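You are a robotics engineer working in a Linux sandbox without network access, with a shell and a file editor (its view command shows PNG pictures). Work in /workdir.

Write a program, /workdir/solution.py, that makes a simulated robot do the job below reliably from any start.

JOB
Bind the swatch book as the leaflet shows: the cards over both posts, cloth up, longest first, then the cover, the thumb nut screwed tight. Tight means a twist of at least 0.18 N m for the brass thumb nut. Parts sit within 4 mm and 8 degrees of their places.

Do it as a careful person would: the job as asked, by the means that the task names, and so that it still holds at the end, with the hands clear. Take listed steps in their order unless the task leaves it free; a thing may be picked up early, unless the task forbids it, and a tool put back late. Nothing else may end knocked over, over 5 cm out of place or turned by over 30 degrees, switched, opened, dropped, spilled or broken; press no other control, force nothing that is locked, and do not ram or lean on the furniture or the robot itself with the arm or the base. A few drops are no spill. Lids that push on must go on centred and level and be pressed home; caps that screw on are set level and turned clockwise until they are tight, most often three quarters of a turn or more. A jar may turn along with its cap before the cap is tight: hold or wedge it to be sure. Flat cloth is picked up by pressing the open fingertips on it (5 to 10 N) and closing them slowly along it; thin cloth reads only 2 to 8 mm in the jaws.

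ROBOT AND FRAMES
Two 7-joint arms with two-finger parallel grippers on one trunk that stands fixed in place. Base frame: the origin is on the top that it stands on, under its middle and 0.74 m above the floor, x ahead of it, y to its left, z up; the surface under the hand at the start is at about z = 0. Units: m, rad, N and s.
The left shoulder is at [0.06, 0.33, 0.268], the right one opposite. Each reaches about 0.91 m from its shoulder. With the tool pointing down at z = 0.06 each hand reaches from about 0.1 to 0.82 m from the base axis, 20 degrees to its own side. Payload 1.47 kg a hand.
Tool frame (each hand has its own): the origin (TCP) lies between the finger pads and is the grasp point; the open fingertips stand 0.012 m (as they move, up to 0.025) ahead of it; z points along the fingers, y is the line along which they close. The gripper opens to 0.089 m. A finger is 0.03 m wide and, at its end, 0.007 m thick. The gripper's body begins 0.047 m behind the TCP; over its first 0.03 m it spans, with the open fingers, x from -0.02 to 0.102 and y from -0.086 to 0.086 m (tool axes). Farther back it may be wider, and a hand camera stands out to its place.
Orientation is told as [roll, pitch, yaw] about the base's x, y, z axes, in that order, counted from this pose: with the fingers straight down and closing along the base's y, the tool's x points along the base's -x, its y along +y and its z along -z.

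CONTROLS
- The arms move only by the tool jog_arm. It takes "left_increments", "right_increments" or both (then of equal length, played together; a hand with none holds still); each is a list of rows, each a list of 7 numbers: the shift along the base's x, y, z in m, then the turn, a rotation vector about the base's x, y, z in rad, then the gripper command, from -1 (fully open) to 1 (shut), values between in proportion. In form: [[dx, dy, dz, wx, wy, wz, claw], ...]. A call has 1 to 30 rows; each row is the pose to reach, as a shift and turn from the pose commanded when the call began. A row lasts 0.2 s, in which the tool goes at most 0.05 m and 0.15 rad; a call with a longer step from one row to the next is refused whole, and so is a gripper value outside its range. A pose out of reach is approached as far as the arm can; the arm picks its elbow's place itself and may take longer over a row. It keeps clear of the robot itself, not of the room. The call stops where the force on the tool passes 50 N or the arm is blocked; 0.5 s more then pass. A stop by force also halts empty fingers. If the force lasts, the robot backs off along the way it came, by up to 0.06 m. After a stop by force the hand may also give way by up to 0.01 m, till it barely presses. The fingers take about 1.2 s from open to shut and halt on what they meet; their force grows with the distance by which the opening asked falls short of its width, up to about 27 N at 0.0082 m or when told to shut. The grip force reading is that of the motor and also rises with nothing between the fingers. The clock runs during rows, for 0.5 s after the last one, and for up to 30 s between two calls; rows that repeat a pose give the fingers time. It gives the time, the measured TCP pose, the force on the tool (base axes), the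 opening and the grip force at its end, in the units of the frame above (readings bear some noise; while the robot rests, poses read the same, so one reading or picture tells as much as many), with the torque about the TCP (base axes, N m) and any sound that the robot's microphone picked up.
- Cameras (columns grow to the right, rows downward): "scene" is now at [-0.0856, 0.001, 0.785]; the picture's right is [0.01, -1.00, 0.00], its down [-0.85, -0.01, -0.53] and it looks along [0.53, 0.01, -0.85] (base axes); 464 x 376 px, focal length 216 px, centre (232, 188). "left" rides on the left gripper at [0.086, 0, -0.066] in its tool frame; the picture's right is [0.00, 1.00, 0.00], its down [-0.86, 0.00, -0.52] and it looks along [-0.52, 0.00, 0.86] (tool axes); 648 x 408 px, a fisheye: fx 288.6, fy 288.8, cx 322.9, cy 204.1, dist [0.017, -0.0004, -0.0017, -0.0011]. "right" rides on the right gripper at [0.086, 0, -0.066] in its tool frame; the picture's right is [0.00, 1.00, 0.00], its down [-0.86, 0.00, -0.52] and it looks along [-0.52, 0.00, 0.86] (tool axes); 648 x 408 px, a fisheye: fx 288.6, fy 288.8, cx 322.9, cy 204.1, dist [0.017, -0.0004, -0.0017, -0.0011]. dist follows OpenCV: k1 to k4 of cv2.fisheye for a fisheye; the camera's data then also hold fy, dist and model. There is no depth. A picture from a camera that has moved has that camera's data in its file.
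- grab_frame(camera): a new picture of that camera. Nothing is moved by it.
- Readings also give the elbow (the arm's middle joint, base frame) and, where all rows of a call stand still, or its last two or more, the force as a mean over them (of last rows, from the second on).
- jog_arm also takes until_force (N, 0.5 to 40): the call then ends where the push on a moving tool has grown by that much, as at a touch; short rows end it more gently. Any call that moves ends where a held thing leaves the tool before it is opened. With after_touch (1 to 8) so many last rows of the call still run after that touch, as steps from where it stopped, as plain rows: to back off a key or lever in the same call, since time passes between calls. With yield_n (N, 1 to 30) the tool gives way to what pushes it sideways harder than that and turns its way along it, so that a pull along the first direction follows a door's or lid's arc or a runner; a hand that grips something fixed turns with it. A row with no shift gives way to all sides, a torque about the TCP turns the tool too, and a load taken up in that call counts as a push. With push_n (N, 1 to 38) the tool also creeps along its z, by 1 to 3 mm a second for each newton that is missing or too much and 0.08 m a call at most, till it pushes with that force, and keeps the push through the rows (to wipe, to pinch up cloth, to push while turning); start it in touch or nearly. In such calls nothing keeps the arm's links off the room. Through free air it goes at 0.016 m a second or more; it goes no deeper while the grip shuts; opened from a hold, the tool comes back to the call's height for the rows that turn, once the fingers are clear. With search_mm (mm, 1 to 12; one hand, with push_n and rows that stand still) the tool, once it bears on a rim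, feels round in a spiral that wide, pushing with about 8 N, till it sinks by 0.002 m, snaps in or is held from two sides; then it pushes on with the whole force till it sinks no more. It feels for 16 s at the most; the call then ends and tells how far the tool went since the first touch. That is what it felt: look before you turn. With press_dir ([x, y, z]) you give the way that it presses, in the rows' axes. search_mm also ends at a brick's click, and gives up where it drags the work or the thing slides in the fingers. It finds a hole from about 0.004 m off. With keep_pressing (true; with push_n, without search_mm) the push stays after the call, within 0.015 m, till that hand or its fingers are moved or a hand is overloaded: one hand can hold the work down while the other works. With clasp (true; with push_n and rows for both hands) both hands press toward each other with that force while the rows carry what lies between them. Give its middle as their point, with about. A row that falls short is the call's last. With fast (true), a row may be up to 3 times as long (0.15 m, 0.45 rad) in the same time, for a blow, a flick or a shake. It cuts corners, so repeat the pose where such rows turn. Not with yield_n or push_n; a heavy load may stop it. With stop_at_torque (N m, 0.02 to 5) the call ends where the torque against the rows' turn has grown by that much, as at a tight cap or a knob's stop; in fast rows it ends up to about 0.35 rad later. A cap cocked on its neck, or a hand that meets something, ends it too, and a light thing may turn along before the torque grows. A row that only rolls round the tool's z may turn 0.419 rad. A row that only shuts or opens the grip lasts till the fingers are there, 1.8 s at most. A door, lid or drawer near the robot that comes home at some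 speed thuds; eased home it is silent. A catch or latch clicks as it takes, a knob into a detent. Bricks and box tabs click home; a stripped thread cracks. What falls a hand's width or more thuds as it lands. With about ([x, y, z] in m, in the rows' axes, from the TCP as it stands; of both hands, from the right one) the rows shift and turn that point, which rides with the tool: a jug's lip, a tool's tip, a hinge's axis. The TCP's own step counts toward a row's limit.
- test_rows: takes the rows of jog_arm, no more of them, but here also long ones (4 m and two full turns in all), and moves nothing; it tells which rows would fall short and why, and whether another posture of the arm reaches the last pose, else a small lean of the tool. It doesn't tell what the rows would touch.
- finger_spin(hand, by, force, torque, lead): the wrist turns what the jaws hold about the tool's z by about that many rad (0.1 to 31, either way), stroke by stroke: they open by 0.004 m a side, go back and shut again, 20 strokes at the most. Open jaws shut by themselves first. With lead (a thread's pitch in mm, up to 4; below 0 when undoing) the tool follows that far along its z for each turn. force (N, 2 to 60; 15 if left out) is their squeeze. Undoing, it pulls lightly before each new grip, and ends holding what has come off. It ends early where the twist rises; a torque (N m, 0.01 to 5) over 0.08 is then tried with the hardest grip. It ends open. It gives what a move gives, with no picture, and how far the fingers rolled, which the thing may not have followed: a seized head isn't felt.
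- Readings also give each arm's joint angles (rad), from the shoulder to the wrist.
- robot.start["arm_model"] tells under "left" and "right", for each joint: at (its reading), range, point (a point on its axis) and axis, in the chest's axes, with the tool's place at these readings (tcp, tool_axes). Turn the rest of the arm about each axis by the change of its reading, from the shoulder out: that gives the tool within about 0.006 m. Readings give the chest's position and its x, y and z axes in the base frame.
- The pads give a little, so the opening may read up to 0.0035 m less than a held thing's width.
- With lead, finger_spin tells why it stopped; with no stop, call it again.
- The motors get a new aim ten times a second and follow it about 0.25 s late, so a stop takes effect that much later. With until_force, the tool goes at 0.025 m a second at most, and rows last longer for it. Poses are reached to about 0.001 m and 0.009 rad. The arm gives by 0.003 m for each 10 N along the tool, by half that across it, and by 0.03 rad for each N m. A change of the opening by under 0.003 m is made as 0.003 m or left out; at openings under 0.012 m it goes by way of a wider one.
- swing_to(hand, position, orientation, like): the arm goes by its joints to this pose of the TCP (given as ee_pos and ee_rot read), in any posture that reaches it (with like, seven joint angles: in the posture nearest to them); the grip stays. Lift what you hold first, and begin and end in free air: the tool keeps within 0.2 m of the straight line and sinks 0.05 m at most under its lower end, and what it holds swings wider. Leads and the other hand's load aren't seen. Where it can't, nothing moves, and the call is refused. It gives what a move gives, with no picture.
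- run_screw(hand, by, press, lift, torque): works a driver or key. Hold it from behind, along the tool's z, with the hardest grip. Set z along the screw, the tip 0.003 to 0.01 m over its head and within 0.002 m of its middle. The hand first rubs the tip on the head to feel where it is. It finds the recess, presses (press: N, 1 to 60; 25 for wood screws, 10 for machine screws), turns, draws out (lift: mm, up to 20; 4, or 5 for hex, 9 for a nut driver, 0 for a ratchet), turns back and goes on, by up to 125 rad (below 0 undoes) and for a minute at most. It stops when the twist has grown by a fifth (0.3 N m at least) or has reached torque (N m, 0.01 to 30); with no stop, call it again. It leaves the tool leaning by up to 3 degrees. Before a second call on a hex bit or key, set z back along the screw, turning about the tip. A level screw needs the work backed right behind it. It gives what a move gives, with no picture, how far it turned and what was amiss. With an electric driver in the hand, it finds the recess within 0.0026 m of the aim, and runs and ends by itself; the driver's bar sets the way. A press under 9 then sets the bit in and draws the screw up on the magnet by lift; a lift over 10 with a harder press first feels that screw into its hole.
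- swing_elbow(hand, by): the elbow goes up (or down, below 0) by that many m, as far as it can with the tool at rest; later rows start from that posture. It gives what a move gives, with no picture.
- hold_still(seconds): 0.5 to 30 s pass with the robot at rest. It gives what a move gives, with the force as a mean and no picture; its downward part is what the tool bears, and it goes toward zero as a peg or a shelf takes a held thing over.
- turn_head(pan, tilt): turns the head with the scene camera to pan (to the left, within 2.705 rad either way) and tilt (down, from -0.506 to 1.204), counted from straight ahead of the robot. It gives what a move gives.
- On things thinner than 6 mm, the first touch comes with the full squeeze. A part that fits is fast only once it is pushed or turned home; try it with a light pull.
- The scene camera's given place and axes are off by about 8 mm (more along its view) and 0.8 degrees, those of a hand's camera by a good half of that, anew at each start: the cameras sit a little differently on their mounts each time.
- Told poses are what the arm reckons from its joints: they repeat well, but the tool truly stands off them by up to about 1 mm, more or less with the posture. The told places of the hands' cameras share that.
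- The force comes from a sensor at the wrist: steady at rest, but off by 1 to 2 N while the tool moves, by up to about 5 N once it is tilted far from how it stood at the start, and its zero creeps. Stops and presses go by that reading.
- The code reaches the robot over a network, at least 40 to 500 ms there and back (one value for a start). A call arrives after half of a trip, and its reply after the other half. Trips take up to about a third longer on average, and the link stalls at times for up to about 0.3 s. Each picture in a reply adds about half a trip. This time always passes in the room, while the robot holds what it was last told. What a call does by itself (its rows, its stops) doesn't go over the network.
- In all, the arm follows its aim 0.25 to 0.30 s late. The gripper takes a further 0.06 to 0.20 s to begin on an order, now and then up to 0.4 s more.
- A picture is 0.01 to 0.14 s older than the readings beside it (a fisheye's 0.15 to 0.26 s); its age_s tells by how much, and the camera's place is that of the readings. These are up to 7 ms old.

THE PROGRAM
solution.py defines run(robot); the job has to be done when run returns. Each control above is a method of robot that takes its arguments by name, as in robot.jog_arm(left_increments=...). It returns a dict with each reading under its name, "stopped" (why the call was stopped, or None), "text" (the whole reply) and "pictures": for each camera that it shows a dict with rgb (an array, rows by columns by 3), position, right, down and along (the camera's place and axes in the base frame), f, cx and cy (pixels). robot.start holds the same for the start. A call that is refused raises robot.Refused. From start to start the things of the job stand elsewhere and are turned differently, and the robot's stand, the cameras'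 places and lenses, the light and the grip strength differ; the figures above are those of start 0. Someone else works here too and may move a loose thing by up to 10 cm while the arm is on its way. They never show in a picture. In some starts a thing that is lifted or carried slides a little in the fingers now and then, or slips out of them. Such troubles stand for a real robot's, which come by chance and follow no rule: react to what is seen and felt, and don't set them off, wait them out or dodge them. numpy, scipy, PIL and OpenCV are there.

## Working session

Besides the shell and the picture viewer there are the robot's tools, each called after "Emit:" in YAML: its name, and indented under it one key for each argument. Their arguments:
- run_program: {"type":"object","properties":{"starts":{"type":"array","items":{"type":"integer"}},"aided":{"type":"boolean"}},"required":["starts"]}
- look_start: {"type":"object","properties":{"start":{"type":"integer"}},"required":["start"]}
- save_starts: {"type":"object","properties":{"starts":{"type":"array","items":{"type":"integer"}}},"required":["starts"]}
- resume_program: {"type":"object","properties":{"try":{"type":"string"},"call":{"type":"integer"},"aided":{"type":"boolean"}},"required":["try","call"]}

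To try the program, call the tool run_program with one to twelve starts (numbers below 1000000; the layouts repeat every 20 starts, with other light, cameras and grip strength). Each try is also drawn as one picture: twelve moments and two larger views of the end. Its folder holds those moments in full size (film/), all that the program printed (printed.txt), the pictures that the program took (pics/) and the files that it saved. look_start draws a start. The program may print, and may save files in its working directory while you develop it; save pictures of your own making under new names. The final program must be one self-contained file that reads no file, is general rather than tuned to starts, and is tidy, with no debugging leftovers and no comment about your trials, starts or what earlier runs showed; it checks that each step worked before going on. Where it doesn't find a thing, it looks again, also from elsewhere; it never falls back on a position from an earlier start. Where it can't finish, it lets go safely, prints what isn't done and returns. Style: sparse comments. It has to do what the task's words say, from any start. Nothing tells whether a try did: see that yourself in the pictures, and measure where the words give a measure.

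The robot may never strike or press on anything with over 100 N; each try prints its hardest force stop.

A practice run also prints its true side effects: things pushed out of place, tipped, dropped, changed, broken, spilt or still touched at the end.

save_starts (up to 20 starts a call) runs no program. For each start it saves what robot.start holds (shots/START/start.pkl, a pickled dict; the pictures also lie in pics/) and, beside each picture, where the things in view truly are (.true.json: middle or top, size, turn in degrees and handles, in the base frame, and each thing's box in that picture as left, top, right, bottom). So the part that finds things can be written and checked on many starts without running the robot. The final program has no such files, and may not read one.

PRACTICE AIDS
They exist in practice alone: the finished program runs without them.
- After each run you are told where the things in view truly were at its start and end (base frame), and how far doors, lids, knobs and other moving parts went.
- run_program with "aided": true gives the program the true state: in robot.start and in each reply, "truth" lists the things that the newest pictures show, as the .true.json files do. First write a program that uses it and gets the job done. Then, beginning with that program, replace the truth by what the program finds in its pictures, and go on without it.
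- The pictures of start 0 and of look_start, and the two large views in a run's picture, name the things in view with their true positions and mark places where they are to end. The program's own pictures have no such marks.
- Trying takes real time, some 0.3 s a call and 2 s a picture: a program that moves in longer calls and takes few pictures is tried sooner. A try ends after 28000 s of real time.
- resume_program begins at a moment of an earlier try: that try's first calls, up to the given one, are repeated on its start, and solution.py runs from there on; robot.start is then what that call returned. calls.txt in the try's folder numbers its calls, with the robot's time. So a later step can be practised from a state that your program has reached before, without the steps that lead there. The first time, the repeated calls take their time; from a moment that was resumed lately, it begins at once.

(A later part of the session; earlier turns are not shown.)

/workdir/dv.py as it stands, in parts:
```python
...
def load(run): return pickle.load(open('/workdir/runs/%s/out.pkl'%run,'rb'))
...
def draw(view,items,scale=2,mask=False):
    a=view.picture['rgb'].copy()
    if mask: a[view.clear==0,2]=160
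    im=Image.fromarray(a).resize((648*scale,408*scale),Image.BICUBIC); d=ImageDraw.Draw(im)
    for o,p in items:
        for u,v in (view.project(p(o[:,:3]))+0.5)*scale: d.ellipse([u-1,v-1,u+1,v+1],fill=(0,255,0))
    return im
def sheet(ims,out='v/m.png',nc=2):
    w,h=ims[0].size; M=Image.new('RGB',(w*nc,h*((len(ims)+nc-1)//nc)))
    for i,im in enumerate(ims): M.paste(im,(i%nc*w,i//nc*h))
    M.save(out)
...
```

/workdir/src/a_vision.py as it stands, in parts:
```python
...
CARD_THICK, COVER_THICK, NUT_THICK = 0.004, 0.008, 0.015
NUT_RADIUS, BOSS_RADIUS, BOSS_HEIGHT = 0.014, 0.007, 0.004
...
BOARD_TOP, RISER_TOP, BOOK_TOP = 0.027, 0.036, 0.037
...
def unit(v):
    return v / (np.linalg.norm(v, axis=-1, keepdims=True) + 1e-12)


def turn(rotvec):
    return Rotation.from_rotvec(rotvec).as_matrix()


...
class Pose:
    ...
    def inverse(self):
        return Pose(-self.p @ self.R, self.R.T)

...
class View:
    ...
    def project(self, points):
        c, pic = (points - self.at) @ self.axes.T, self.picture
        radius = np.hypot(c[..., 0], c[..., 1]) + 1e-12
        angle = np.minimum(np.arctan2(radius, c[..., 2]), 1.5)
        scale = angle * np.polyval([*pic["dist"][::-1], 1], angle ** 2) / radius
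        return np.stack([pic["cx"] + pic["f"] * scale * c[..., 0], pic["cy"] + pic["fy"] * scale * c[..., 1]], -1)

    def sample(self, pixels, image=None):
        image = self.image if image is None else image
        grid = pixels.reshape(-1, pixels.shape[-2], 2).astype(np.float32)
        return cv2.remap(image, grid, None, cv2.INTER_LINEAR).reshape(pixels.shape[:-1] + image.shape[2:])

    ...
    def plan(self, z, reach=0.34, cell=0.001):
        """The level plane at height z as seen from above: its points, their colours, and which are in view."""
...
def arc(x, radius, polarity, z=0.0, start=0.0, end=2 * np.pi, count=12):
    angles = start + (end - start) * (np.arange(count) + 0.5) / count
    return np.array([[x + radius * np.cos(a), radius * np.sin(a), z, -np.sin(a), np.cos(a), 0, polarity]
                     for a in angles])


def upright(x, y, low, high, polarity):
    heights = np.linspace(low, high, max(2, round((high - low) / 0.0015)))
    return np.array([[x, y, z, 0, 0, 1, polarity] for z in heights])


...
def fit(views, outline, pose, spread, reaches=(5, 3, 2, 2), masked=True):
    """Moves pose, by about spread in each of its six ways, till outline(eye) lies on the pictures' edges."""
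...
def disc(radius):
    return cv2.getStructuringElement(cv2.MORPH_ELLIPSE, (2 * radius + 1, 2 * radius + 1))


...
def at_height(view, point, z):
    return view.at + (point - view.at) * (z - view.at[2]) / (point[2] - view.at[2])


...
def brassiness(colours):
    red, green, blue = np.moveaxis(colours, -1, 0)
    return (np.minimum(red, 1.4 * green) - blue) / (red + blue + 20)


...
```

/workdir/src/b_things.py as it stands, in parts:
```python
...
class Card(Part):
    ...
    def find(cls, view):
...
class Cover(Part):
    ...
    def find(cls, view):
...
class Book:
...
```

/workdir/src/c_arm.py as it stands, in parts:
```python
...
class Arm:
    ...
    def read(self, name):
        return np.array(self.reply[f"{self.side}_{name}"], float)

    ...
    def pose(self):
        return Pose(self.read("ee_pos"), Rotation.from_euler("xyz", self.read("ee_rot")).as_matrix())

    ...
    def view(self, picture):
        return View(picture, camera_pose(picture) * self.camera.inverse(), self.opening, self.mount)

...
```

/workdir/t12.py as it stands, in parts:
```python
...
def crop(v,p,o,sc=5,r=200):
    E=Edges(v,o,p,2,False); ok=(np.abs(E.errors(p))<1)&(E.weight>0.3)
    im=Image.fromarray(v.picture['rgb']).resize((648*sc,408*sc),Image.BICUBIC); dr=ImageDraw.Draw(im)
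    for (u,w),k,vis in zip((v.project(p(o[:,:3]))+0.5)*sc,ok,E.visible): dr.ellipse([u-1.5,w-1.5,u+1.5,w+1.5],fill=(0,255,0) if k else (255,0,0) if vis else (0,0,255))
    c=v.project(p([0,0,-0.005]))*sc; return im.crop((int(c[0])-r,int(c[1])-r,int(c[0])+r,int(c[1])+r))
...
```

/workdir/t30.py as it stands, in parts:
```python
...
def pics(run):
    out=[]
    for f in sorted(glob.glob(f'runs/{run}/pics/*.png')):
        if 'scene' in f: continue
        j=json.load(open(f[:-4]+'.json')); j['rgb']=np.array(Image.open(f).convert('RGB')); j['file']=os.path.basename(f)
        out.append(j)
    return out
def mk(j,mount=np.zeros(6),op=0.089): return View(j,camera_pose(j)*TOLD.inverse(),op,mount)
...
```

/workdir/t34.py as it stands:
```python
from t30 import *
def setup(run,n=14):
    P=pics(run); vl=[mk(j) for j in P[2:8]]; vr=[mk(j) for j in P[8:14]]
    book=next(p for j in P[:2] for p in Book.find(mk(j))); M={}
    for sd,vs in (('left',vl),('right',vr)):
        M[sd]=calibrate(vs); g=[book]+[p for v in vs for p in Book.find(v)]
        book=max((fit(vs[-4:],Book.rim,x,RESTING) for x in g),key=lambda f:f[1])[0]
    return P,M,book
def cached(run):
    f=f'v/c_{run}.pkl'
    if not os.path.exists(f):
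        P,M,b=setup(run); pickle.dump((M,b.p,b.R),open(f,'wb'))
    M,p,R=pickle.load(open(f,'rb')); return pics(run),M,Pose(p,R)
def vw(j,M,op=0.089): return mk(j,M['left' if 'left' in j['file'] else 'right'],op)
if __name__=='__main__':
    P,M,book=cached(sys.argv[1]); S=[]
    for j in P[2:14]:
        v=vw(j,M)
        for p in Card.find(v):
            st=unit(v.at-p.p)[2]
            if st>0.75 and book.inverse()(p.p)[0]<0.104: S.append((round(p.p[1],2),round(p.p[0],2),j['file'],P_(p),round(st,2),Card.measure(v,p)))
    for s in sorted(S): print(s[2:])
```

View /workdir/v/m.png

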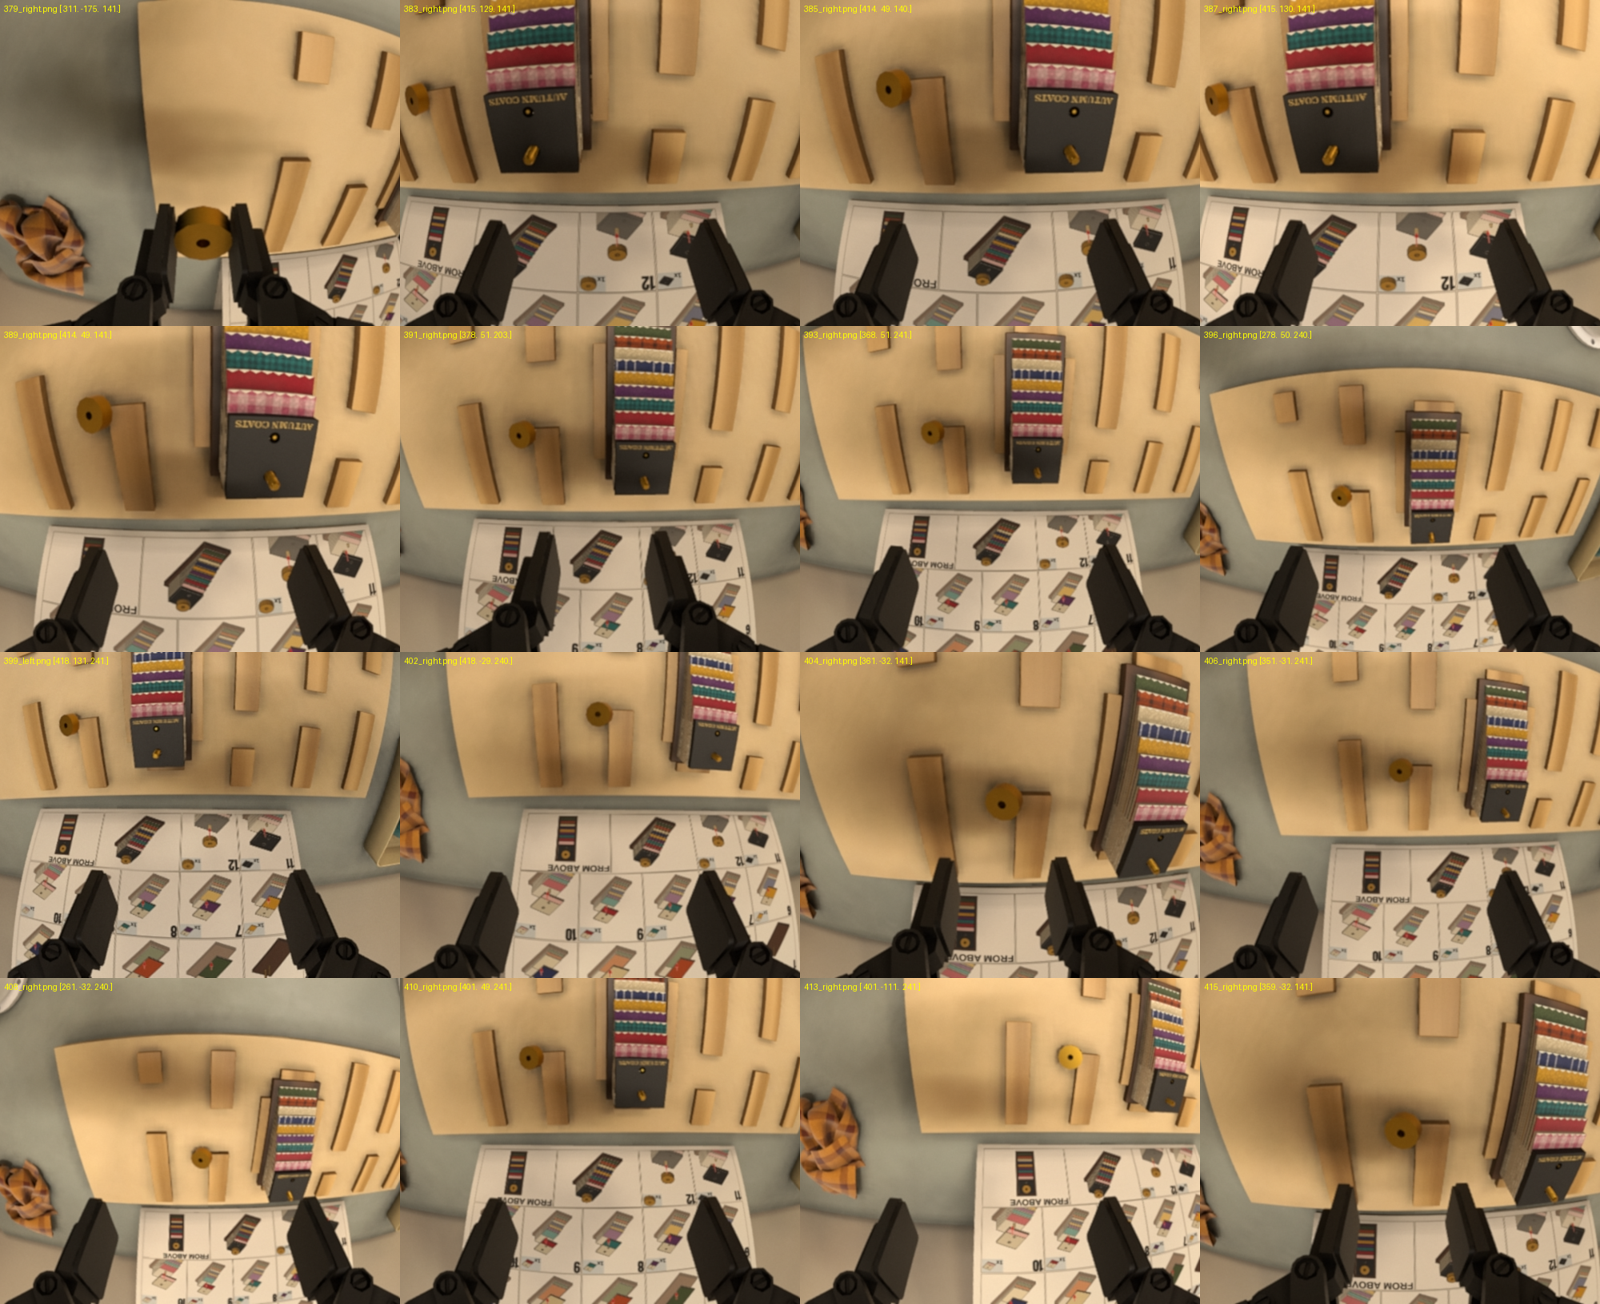

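```bash
cd /workdir && cat t40.log; cat > t42.py <<'E'
from t34 import *
d=load('020_start7'); print(len(d))
ims=[]
for i,e in enumerate(d):
    if 215<=e['n']<=252:
        t=[v for k,v in e['truth'].items() if 'nut' in k]
        im=Image.fromarray(e['pic']['rgb']).crop((74,0,574,408)); ImageDraw.Draw(im).text((5,5),f"{i} {e['n']} {e['tag'][:30]} {t and t[0]['centre']}",fill=(255,255,0)); ims.append(im.resize((400,326)))
sheet(ims[:16],nc=4)
E
python3 t42.py
```

```text
028_start63 77
028_start61 80
84
```

View /workdir/v/m.png

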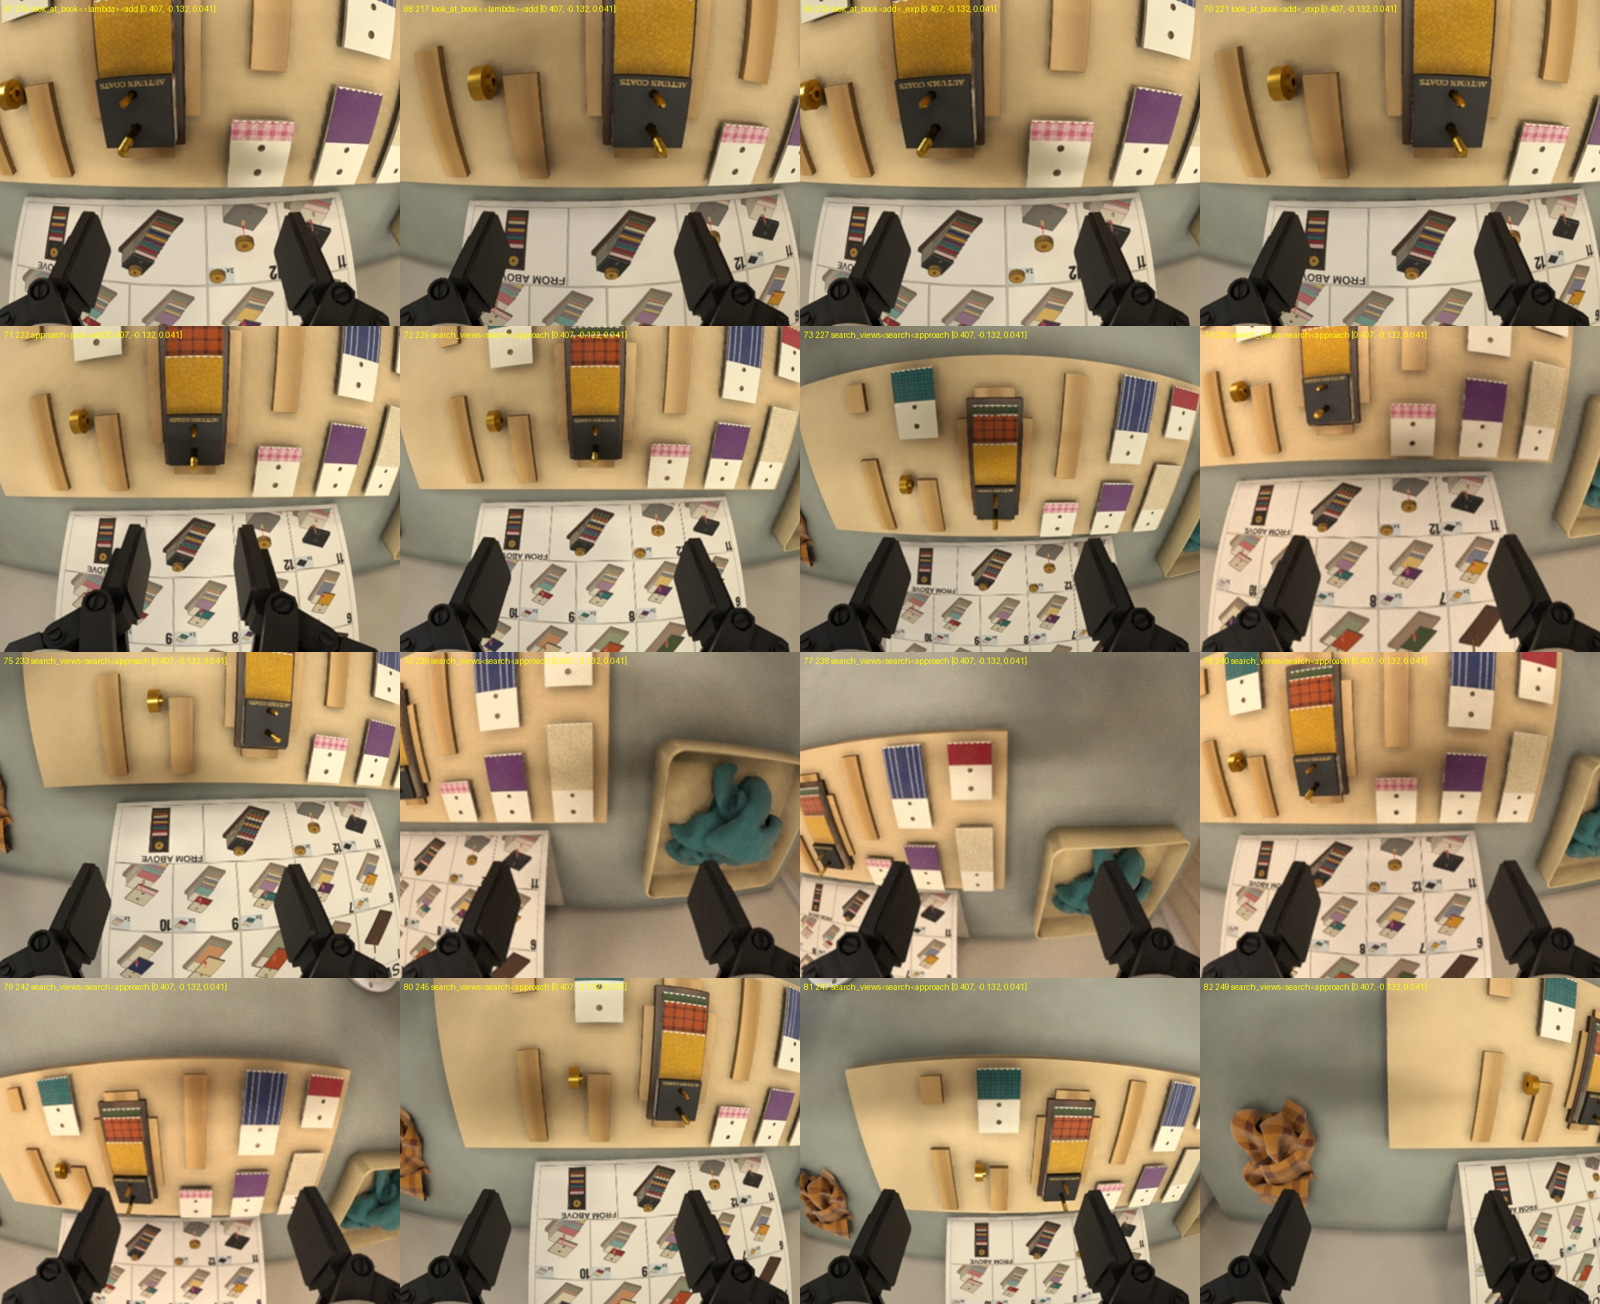

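```bash
cd /workdir && cat > t43.py <<'E'
from t34 import *
NUT_HEAD=NUT_THICK-BOSS_HEIGHT
def solid(eye):
    near, radius, half = np.arctan2(eye[1], eye[0]), NUT_RADIUS - 0.0002, NUT_HEAD / 2
    edges = []
    def ring(r,z,facing):
        span = np.pi if facing else 1.4
        return arc(0, r, 0, z, near - span, near + span, round(400*r*span))
    edges=[ring(radius,half,eye[2]>half),ring(radius,-half,eye[2]<-half)]
    up=unit(eye)[2]
    if up<0.15: edges.append(ring(BOSS_RADIUS,-half-BOSS_HEIGHT,up<-0.3))
    if abs(up)>0.3: edges.append(arc(0,0.0031,0,half if up>0 else -half-BOSS_HEIGHT))
    if abs(up)<0.9: edges+=[upright(radius*np.cos(near+a),radius*np.sin(near+a),0.002-half,half-0.002,0) for a in (-1.5,1.5)]
    return np.vstack(edges)
def blobs(view):
    points,colours,valid=view.plan(BOARD_TOP+NUT_RADIUS)
    brass=brassiness(colours)*valid; out=[]
    for level in (0.7,0.6,0.5,0.42):
        mask=cv2.morphologyEx((brass>level).astype(np.uint8),cv2.MORPH_OPEN,disc(3))
        for c in cv2.findContours(mask,cv2.RETR_EXTERNAL,cv2.CHAIN_APPROX_SIMPLE)[0]:
            (col,row),r=cv2.minEnclosingCircle(c); p=points[round(row),round(col)]
            if 11<r<28 and cv2.contourArea(c)>1.2*r*r and all(np.linalg.norm(p-o)>0.005 for o in out): out.append(p)
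    return out
ATT=[turn(y*Z)@turn(t*Y) for t,n in ((0,1),(0.7,5),(1.57,10),(2.44,5),(3.14,1)) for y in np.arange(n)*2*np.pi/n]
SP=np.array([0.02,0.02,0.02,0.4,0.4,1e-4])
def tumbled(views,starts):
    tries=[fit(views,solid,Pose(p,R),SP,(4,2)) for p in starts for R in ATT]
    return max((fit(views,solid,t[0],SP,(3,2,2)) for t in sorted(tries,key=lambda f:-f[1])[:4]),key=lambda f:f[1])
def test(vs,truth,ims):
    for name,v in vs:
        t0=time.time(); B=blobs(v)
        for b in B:
            p,s=tumbled([v],[at_height(v,b,z) for z in (0.038,0.08)])
            ok=np.linalg.norm(b[:2]-truth[:2])<0.02
            print(name,'TRUE ' if ok else 'false',(p.p*1000).round(1),p.R[:,2],'%.2f'%s,'%.1fs'%(time.time()-t0))
            if ok or s>0.6:
                im=draw(v,[(solid(p.inverse()(v.at)),p)],4); u=v.project(p.p)*4; im=im.crop((u[0]-130,u[1]-130,u[0]+130,u[1]+130)); ImageDraw.Draw(im).text((3,3),name+' %.2f'%s,fill=(255,0,0)); ims.append(im)
if __name__=='__main__':
    ims=[]
    d=load('020_start7'); test([(str(i),V(d[i])) for i in range(68,83)],np.array([.407,-.132]),ims)
    P,M,book=cached('028_start94'); test([(j['file'],vw(j,M)) for j in P if 383<=int(j['file'][:3])<=415],np.array([.358,-.029]),ims)
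    sheet(ims,nc=6)
E
time OMP_NUM_THREADS=1 python3 t43.py
```

```text
68 TRUE  [ 407.6 -135.9   36.8] [ 0.  1. -0.] 0.79 1.2s
69 TRUE  [ 407.2 -137.6   37.2] [-0.01 -1.    0.  ] 0.93 0.7s
69 false [680.3  59.   26.7] [ 0.84  0.04 -0.54] 0.74 1.5s
69 false [607.8  89.2  23.6] [-0.75 -0.18  0.64] 0.57 2.3s
70 TRUE  [ 407.6 -136.    36.8] [0.01 1.   0.  ] 0.75 1.3s
71 TRUE  [ 407.9 -137.2   34.8] [-0.01 -1.   -0.  ] 0.89 1.3s
72 TRUE  [ 408.1 -138.1   32.6] [ 0.01  1.   -0.  ] 0.91 1.0s
73 false [349.5   1.9  98.1] [-0.99  0.01 -0.12] 0.42 0.9s
73 TRUE  [ 412.4 -139.4   29.7] [0.   1.   0.03] 0.94 1.6s
74 false [370.7 -12.5  33.9] [ 0.27 -0.96 -0.01] 0.26 0.7s
74 TRUE  [ 408.4 -141.9   29.3] [ 0.01  1.   -0.01] 0.87 1.7s
75 false [ 478.2 -421.6   36.6] [ 0.68  0.64 -0.37] 0.59 1.3s
76 false [372.7  41.5  79. ] [-0.01  0.68 -0.73] 0.48 0.9s
78 false [746.5 204.5  36.1] [ 0.36  0.93 -0.06] 0.62 0.7s
78 TRUE  [ 410.6 -142.9   28.7] [0.02 1.   0.03] 0.81 1.3s
79 TRUE  [ 417.2 -144.1   26.1] [-0.    1.   -0.01] 0.87 0.8s
80 false [376.5   3.4  43.5] [-0.99 -0.04  0.12] 0.37 1.1s
80 false [ 479.3 -425.7   43. ] [-0.63 -0.62  0.46] 0.79 1.9s
80 TRUE  [ 409.3 -136.4   30.7] [-0.02 -1.    0.07] 0.87 2.8s
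82 TRUE  [ 409.3 -130.4   33.7] [-0.   -1.    0.02] 0.95 1.0s
82 false [ 485.7 -483.5   57.4] [ 0.32  0.63 -0.71] 0.61 1.7sTraceback (most recent call last):
  File "/workdir/t43.py", line 41, in <module>
    P,M,book=cached('028_start94'); test([(j['file'],vw(j,M)) for j in P if 383<=int(j['file'][:3])<=415],np.array([.358,-.029]),ims)
             ~~~~~~^^^^^^^^^^^^^^^
  File "/workdir/t34.py", line 12, in cached
    P,M,b=setup(run); pickle.dump((M,b.p,b.R),open(f,'wb'))
          ~~~~~^^^^^
  File "/workdir/t34.py", line 4, in setup
    book=next(p for j in P[:2] for p in Book.find(mk(j))); M={}
StopIteration

real	0m29.320s
user	0m18.679s
sys	0m0.729s
```

View /workdir/v/m.png

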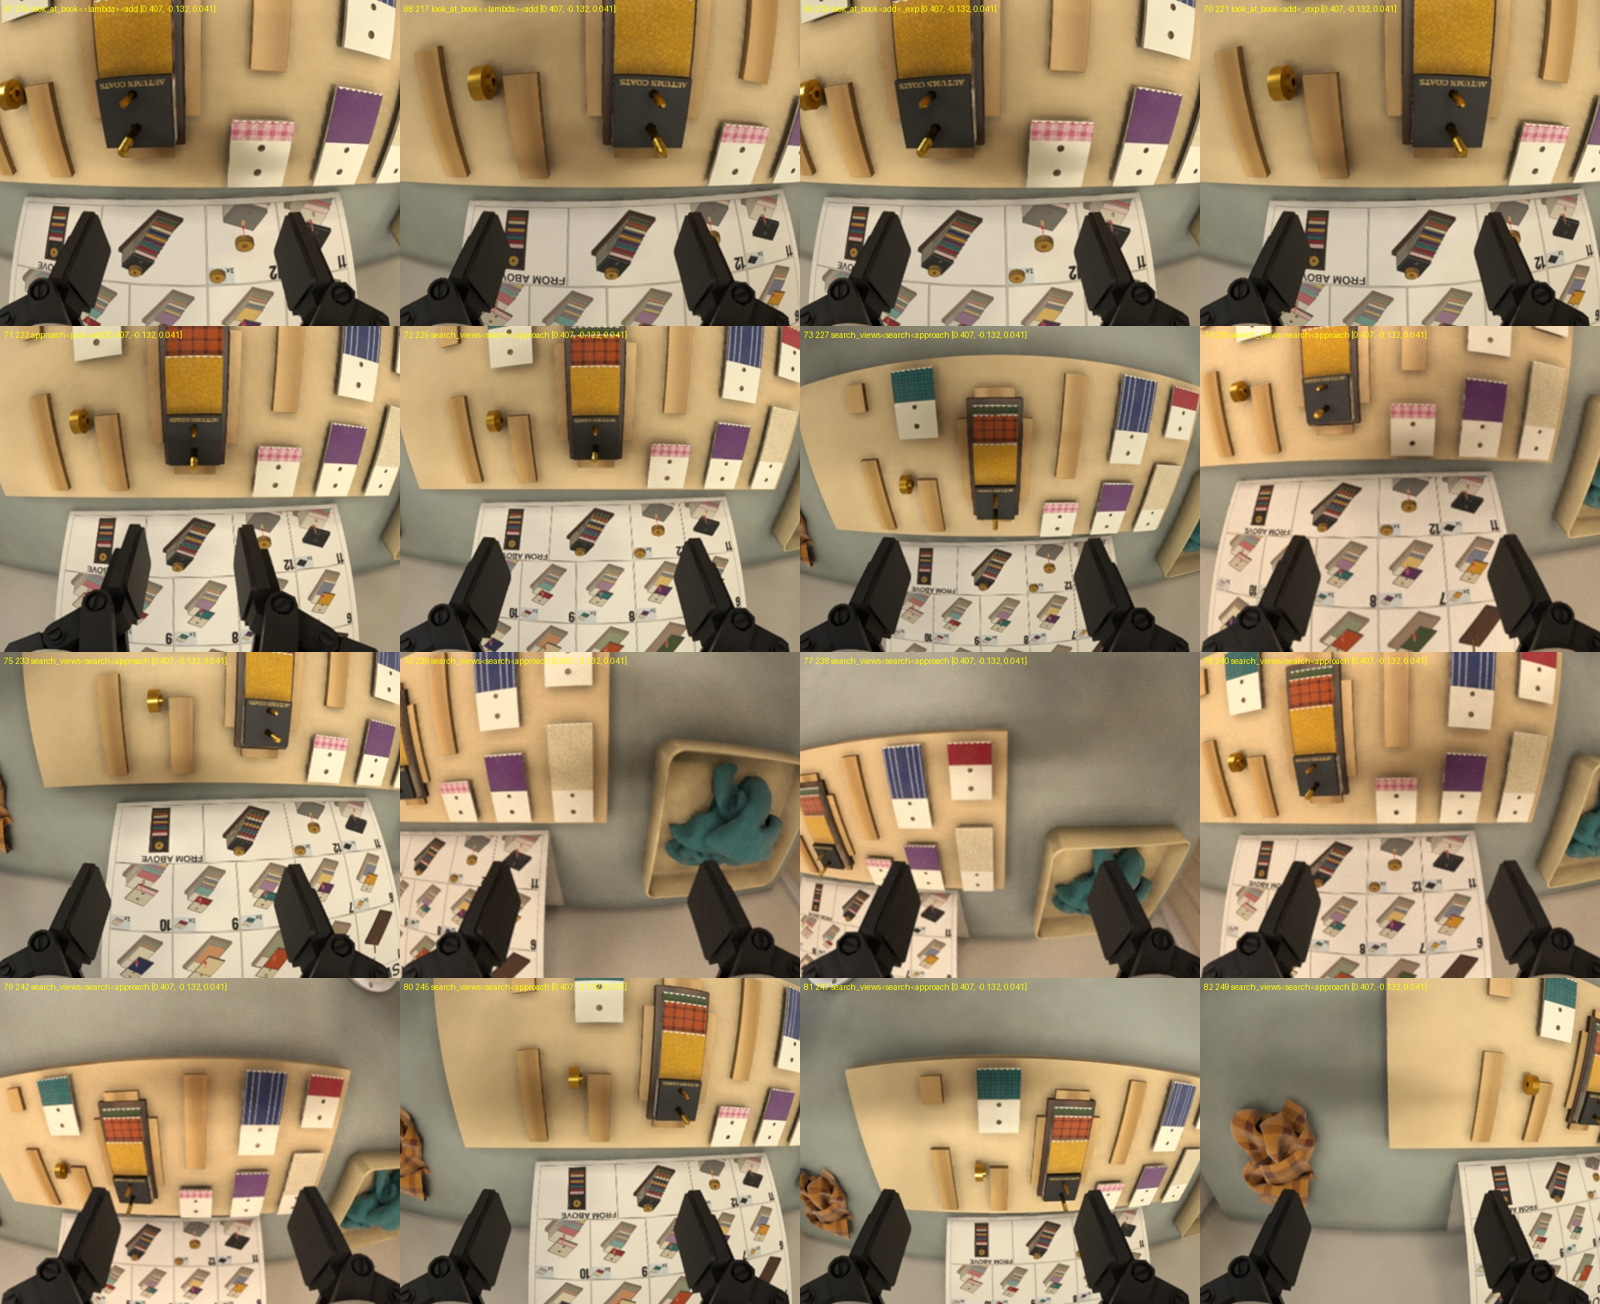

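```bash
cd /workdir && ls runs/028_start94/pics | head -40 | tr '\n' ' '; python3 - <<'E'
s=open('t34.py').read()
s=s.replace("book=next(p for j in P[:2] for p in Book.find(mk(j))); M={}","book=next(p for j in P[:14] for p in Book.find(mk(j))); M={}")
s=s.replace("P=pics(run); vl=[mk(j) for j in P[2:8]]; vr=[mk(j) for j in P[8:14]]","P=pics(run); k=next(i for i in range(1,9) if Book.find(mk(P[i])) or Book.find(mk(P[0]))); vl=[mk(j) for j in P[k+1:] if 'left' in j['file']][:6]; vr=[mk(j) for j in P[k+1:] if 'right' in j['file']][:6]")
open('t34.py','w').write(s)
s=open('t43.py').read()
s=s.replace("NUT_RADIUS - 0.0002","NUT_RADIUS - 0.0005")
s=s.replace("def test(","""def region(view,pose):
    rim=np.vstack([arc(0,NUT_RADIUS,0,z)[:,:3] for z in (-NUT_HEAD/2,NUT_HEAD/2)])
    inner,outer=(brassiness(view.colours(pose.p+k*(pose(rim)-pose.p))) for k in (0.7,1.35))
    hull=cv2.convexHull(view.project(pose(rim)).astype(np.float32))[:,0]; c=hull.mean(0)
    inner,outer=(brassiness(view.sample(c+k*(hull-c))) for k in (0.7,1.35))
    return np.percentile(inner,[25,50]),np.percentile(outer,[50,75])
def test(""").replace("'%.1fs'%(time.time()-t0))","*region(v,p))")
open('t43.py','w').write(s)
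E
time OMP_NUM_THREADS=1 python3 t43.py; cat t40.log
```

```text
000_left.json 000_left.png 000_right.json 000_right.png 000_scene.json 000_scene.png 005_left.json 005_left.png 011_left.json 011_left.png 013_left.json 013_left.png 015_left.json 015_left.png 018_left.json 018_left.png 020_left.json 020_left.png 023_left.json 023_left.png 029_right.json 029_right.png 031_right.json 031_right.png 033_right.json 033_right.png 036_right.json 036_right.png 038_right.json 038_right.png 041_right.json 041_right.png 047_left.json 047_left.png 049_left.json 049_left.png 051_left.json 051_left.png 053_left.json 053_left.png 68 TRUE  [ 407.3 -137.    38.1] [ 0.14  0.59 -0.8 ] 0.57 [0.56 0.6 ] [0.25 0.25]
69 TRUE  [ 406.7 -134.5   40.2] [0. 1. 0.] 0.77 [0.57 0.61] [0.25 0.29]
69 false [676.3  56.   28.4] [-0.72  0.45  0.53] 0.69 [0.09 0.21] [0.09 0.09]
69 false [605.9  88.8  24.8] [-0.74 -0.19  0.65] 0.57 [0.25 0.37] [0.1 0.1]
70 TRUE  [ 407.6 -137.7   37.1] [ 0.14  0.59 -0.8 ] 0.57 [0.57 0.59] [0.25 0.25]
71 TRUE  [ 407.  -135.2   38.6] [-0.01 -1.   -0.01] 0.88 [0.58 0.59] [0.25 0.25]
72 TRUE  [ 406.9 -135.6   37.7] [ 0.01  1.   -0.  ] 0.91 [0.56 0.57] [0.25 0.25]
73 false [354.4   3.4  86.8] [-1.   -0.   -0.09] 0.37 [0.54 0.6 ] [0.57 0.58]
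73 TRUE  [ 409.  -136.5   35.8] [-0.    1.    0.02] 0.94 [0.54 0.56] [0.24 0.24]
74 false [370.9 -11.9  36.1] [ 0.26 -0.96 -0.02] 0.26 [0.6 0.6] [0.59 0.61]
74 TRUE  [ 408.2 -138.1   34.1] [ 0.02  1.   -0.  ] 0.85 [0.56 0.57] [0.26 0.26]
75 false [ 468.5 -371.7   77.1] [-1.    0.03 -0.02] 0.56 [0.38 0.42] [0.3  0.36]
76 false [373.   41.7  79.2] [-0.01  0.68 -0.73] 0.48 [0.5  0.51] [0.49 0.5 ]
78 false [741.9 206.7  40.2] [ 0.17 -0.76 -0.63] 0.64 [0.45 0.5 ] [0.14 0.2 ]
78 TRUE  [ 409.1 -138.5   34.1] [-0.05  1.    0.08] 0.80 [0.57 0.57] [0.26 0.27]
79 TRUE  [ 413.3 -139.9   31.2] [ 0.01  1.   -0.  ] 0.87 [0.56 0.57] [0.27 0.27]
80 false [371.4 -12.8  78. ] [-1.   -0.01  0.06] 0.37 [0.59 0.6 ] [0.57 0.58]
80 false [ 478.4 -423.2   45.1] [-0.63 -0.62  0.46] 0.81 [0.4  0.42] [0.35 0.37]
80 TRUE  [ 407.9 -135.8   36.1] [-0.02 -1.    0.07] 0.87 [0.56 0.58] [0.27 0.29]
82 TRUE  [ 408.1 -133.2   38.1] [ 0.   -1.    0.03] 0.93 [0.59 0.6 ] [0.23 0.31]
82 false [ 478.4 -474.3   69. ] [ 0.31  0.58 -0.76] 0.55 [0.4  0.42] [0.36 0.41]
383_right.png TRUE  [359.6 -31.8  34.5] [-0.04 -0.34  0.94] 0.95 [0.51 0.56] [0.28 0.3 ]
383_right.png false [611.3 109.3  38.5] [ 0.71 -0.02  0.71] 0.69 [0.2  0.41] [0.12 0.14]
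383_right.png false [551.1 148.1  34.2] [ 0.76  0.06 -0.65] 0.52 [0.19 0.4 ] [0.14 0.14]
385_right.png TRUE  [359.3 -29.6  36.4] [-0.04 -0.33  0.94] 0.92 [0.59 0.6 ] [0.3  0.32]
385_right.png false [638.9 149.1  26.6] [-0.64 -0.66  0.38] 0.74 [0.15 0.24] [0.14 0.14]
385_right.png false [605.2  27.9  32.2] [-0.57 -0.4  -0.72] 0.53 [0.15 0.43] [0.13 0.15]
387_right.png TRUE  [359.7 -31.3  31.7] [-0.07  0.03  1.  ] 0.57 [0.5  0.52] [0.28 0.31]
387_right.png false [527.8 119.4  87.1] [0.66 0.11 0.74] 0.72 [0.1  0.13] [0.14 0.14]
387_right.png false [583.7 150.9   8.8] [-0.99 -0.03  0.15] 0.75 [0.3  0.42] [0.14 0.14]
389_right.png TRUE  [359.3 -29.6  36.2] [-0.03 -0.33  0.94] 0.95 [0.6 0.6] [0.3  0.32]
389_right.png false [639.8 146.8  25.9] [-0.23 -0.97  0.12] 0.65 [0.18 0.43] [0.14 0.14]
389_right.png false [523.8  30.5  82.8] [-0.45 -0.39  0.8 ] 0.53 [0.12 0.13] [0.13 0.17]
391_right.png TRUE  [359.4 -29.3  36.8] [-0.03 -0.35  0.94] 0.95 [0.6  0.61] [0.31 0.32]
393_right.png TRUE  [359.1 -29.3  37.5] [-0.03 -0.35  0.94] 0.96 [0.59 0.61] [0.31 0.31]
396_right.png TRUE  [360.6 -30.7  33.9] [-0.01 -0.35  0.94] 0.91 [0.59 0.6 ] [0.26 0.27]
399_left.png TRUE  [359.8 -29.9  34.3] [-0.02 -0.34  0.94] 1.00 [0.58 0.59] [0.25 0.25]
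402_right.png TRUE  [359.5 -30.9  31.4] [-0.03  0.01  1.  ] 0.95 [0.6  0.61] [0.28 0.28]
402_right.png false [ 501.7 -305.2   80.5] [ 0.43  0.69 -0.59] 0.85 [0.45 0.45] [0.38 0.4 ]
402_right.png false [ 448.8 -301.5   75.2] [ 0.28 -0.55  0.79] 0.69 [0.35 0.38] [0.35 0.38]
402_right.png false [ 410.2 -258.5   97.3] [ 0.73 -0.02 -0.68] 0.61 [0.34 0.37] [0.33 0.35]
404_right.png TRUE  [358.7 -29.2  37.9] [-0.04 -0.36  0.93] 0.84 [0.58 0.61] [0.33 0.37]
404_right.png false [562.4 -82.6  46.3] [ 0.12 -0.99 -0.07] 0.69 [0.15 0.18] [0.18 0.2 ]
406_right.png TRUE  [359.4 -29.8  35.8] [-0.07 -0.34  0.94] 0.90 [0.58 0.61] [0.32 0.34]
406_right.png false [ 494.7 -312.9   75.2] [-0.41 -0.73  0.55] 0.84 [0.44 0.44] [0.37 0.4 ]
406_right.png false [ 438.  -304.7   76.3] [0.88 0.45 0.18] 0.83 [0.36 0.39] [0.36 0.37]
406_right.png false [ 429.3 -325.7   42.3] [-0.62 -0.67  0.41] 0.71 [0.39 0.41] [0.35 0.37]
408_right.png TRUE  [342.6 -30.6  57.7] [ 0.1  -0.35  0.93] 0.72 [0.56 0.58] [0.26 0.27]
408_right.png false [ 407.2 -362.2   38.6] [ 0.69 -0.05  0.72] 0.64 [0.4  0.42] [0.39 0.4 ]
410_right.png TRUE  [359.3 -29.8  35.5] [-0.06 -0.34  0.94] 0.99 [0.59 0.61] [0.29 0.3 ]
413_right.png TRUE  [359.6 -29.8  35.8] [-0.13 -0.24  0.96] 1.00 [0.6  0.61] [0.27 0.28]
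413_right.png false [ 502.5 -324.    76.7] [ 0.34  0.81 -0.48] 0.73 [0.45 0.46] [0.36 0.39]
413_right.png false [ 446.4 -318.7   77.8] [0.89 0.45 0.12] 0.80 [0.38 0.4 ] [0.37 0.39]
413_right.png false [ 425.3 -351.5   81.6] [ 0.23  0.56 -0.8 ] 0.75 [0.43 0.45] [0.39 0.42]
415_right.png TRUE  [359.1 -29.2  37.2] [-0.05 -0.37  0.93] 0.91 [0.58 0.61] [0.33 0.36]
415_right.png false [531.1  26.2  77.9] [-0.48 -0.55  0.68] 0.58 [0.14 0.14] [0.14 0.17]
415_right.png false [576.4 -80.1  42. ] [ 0.06 -0.04 -1.  ] 0.66 [0.18 0.24] [0.16 0.19]
028_start63 77
028_start61 80
028_start68 79
028_start69 75
028_start71 76
028_start94 ERR 
028_start99 77
real	1m7.755s
user	1m0.108s
sys	0m1.748s
```

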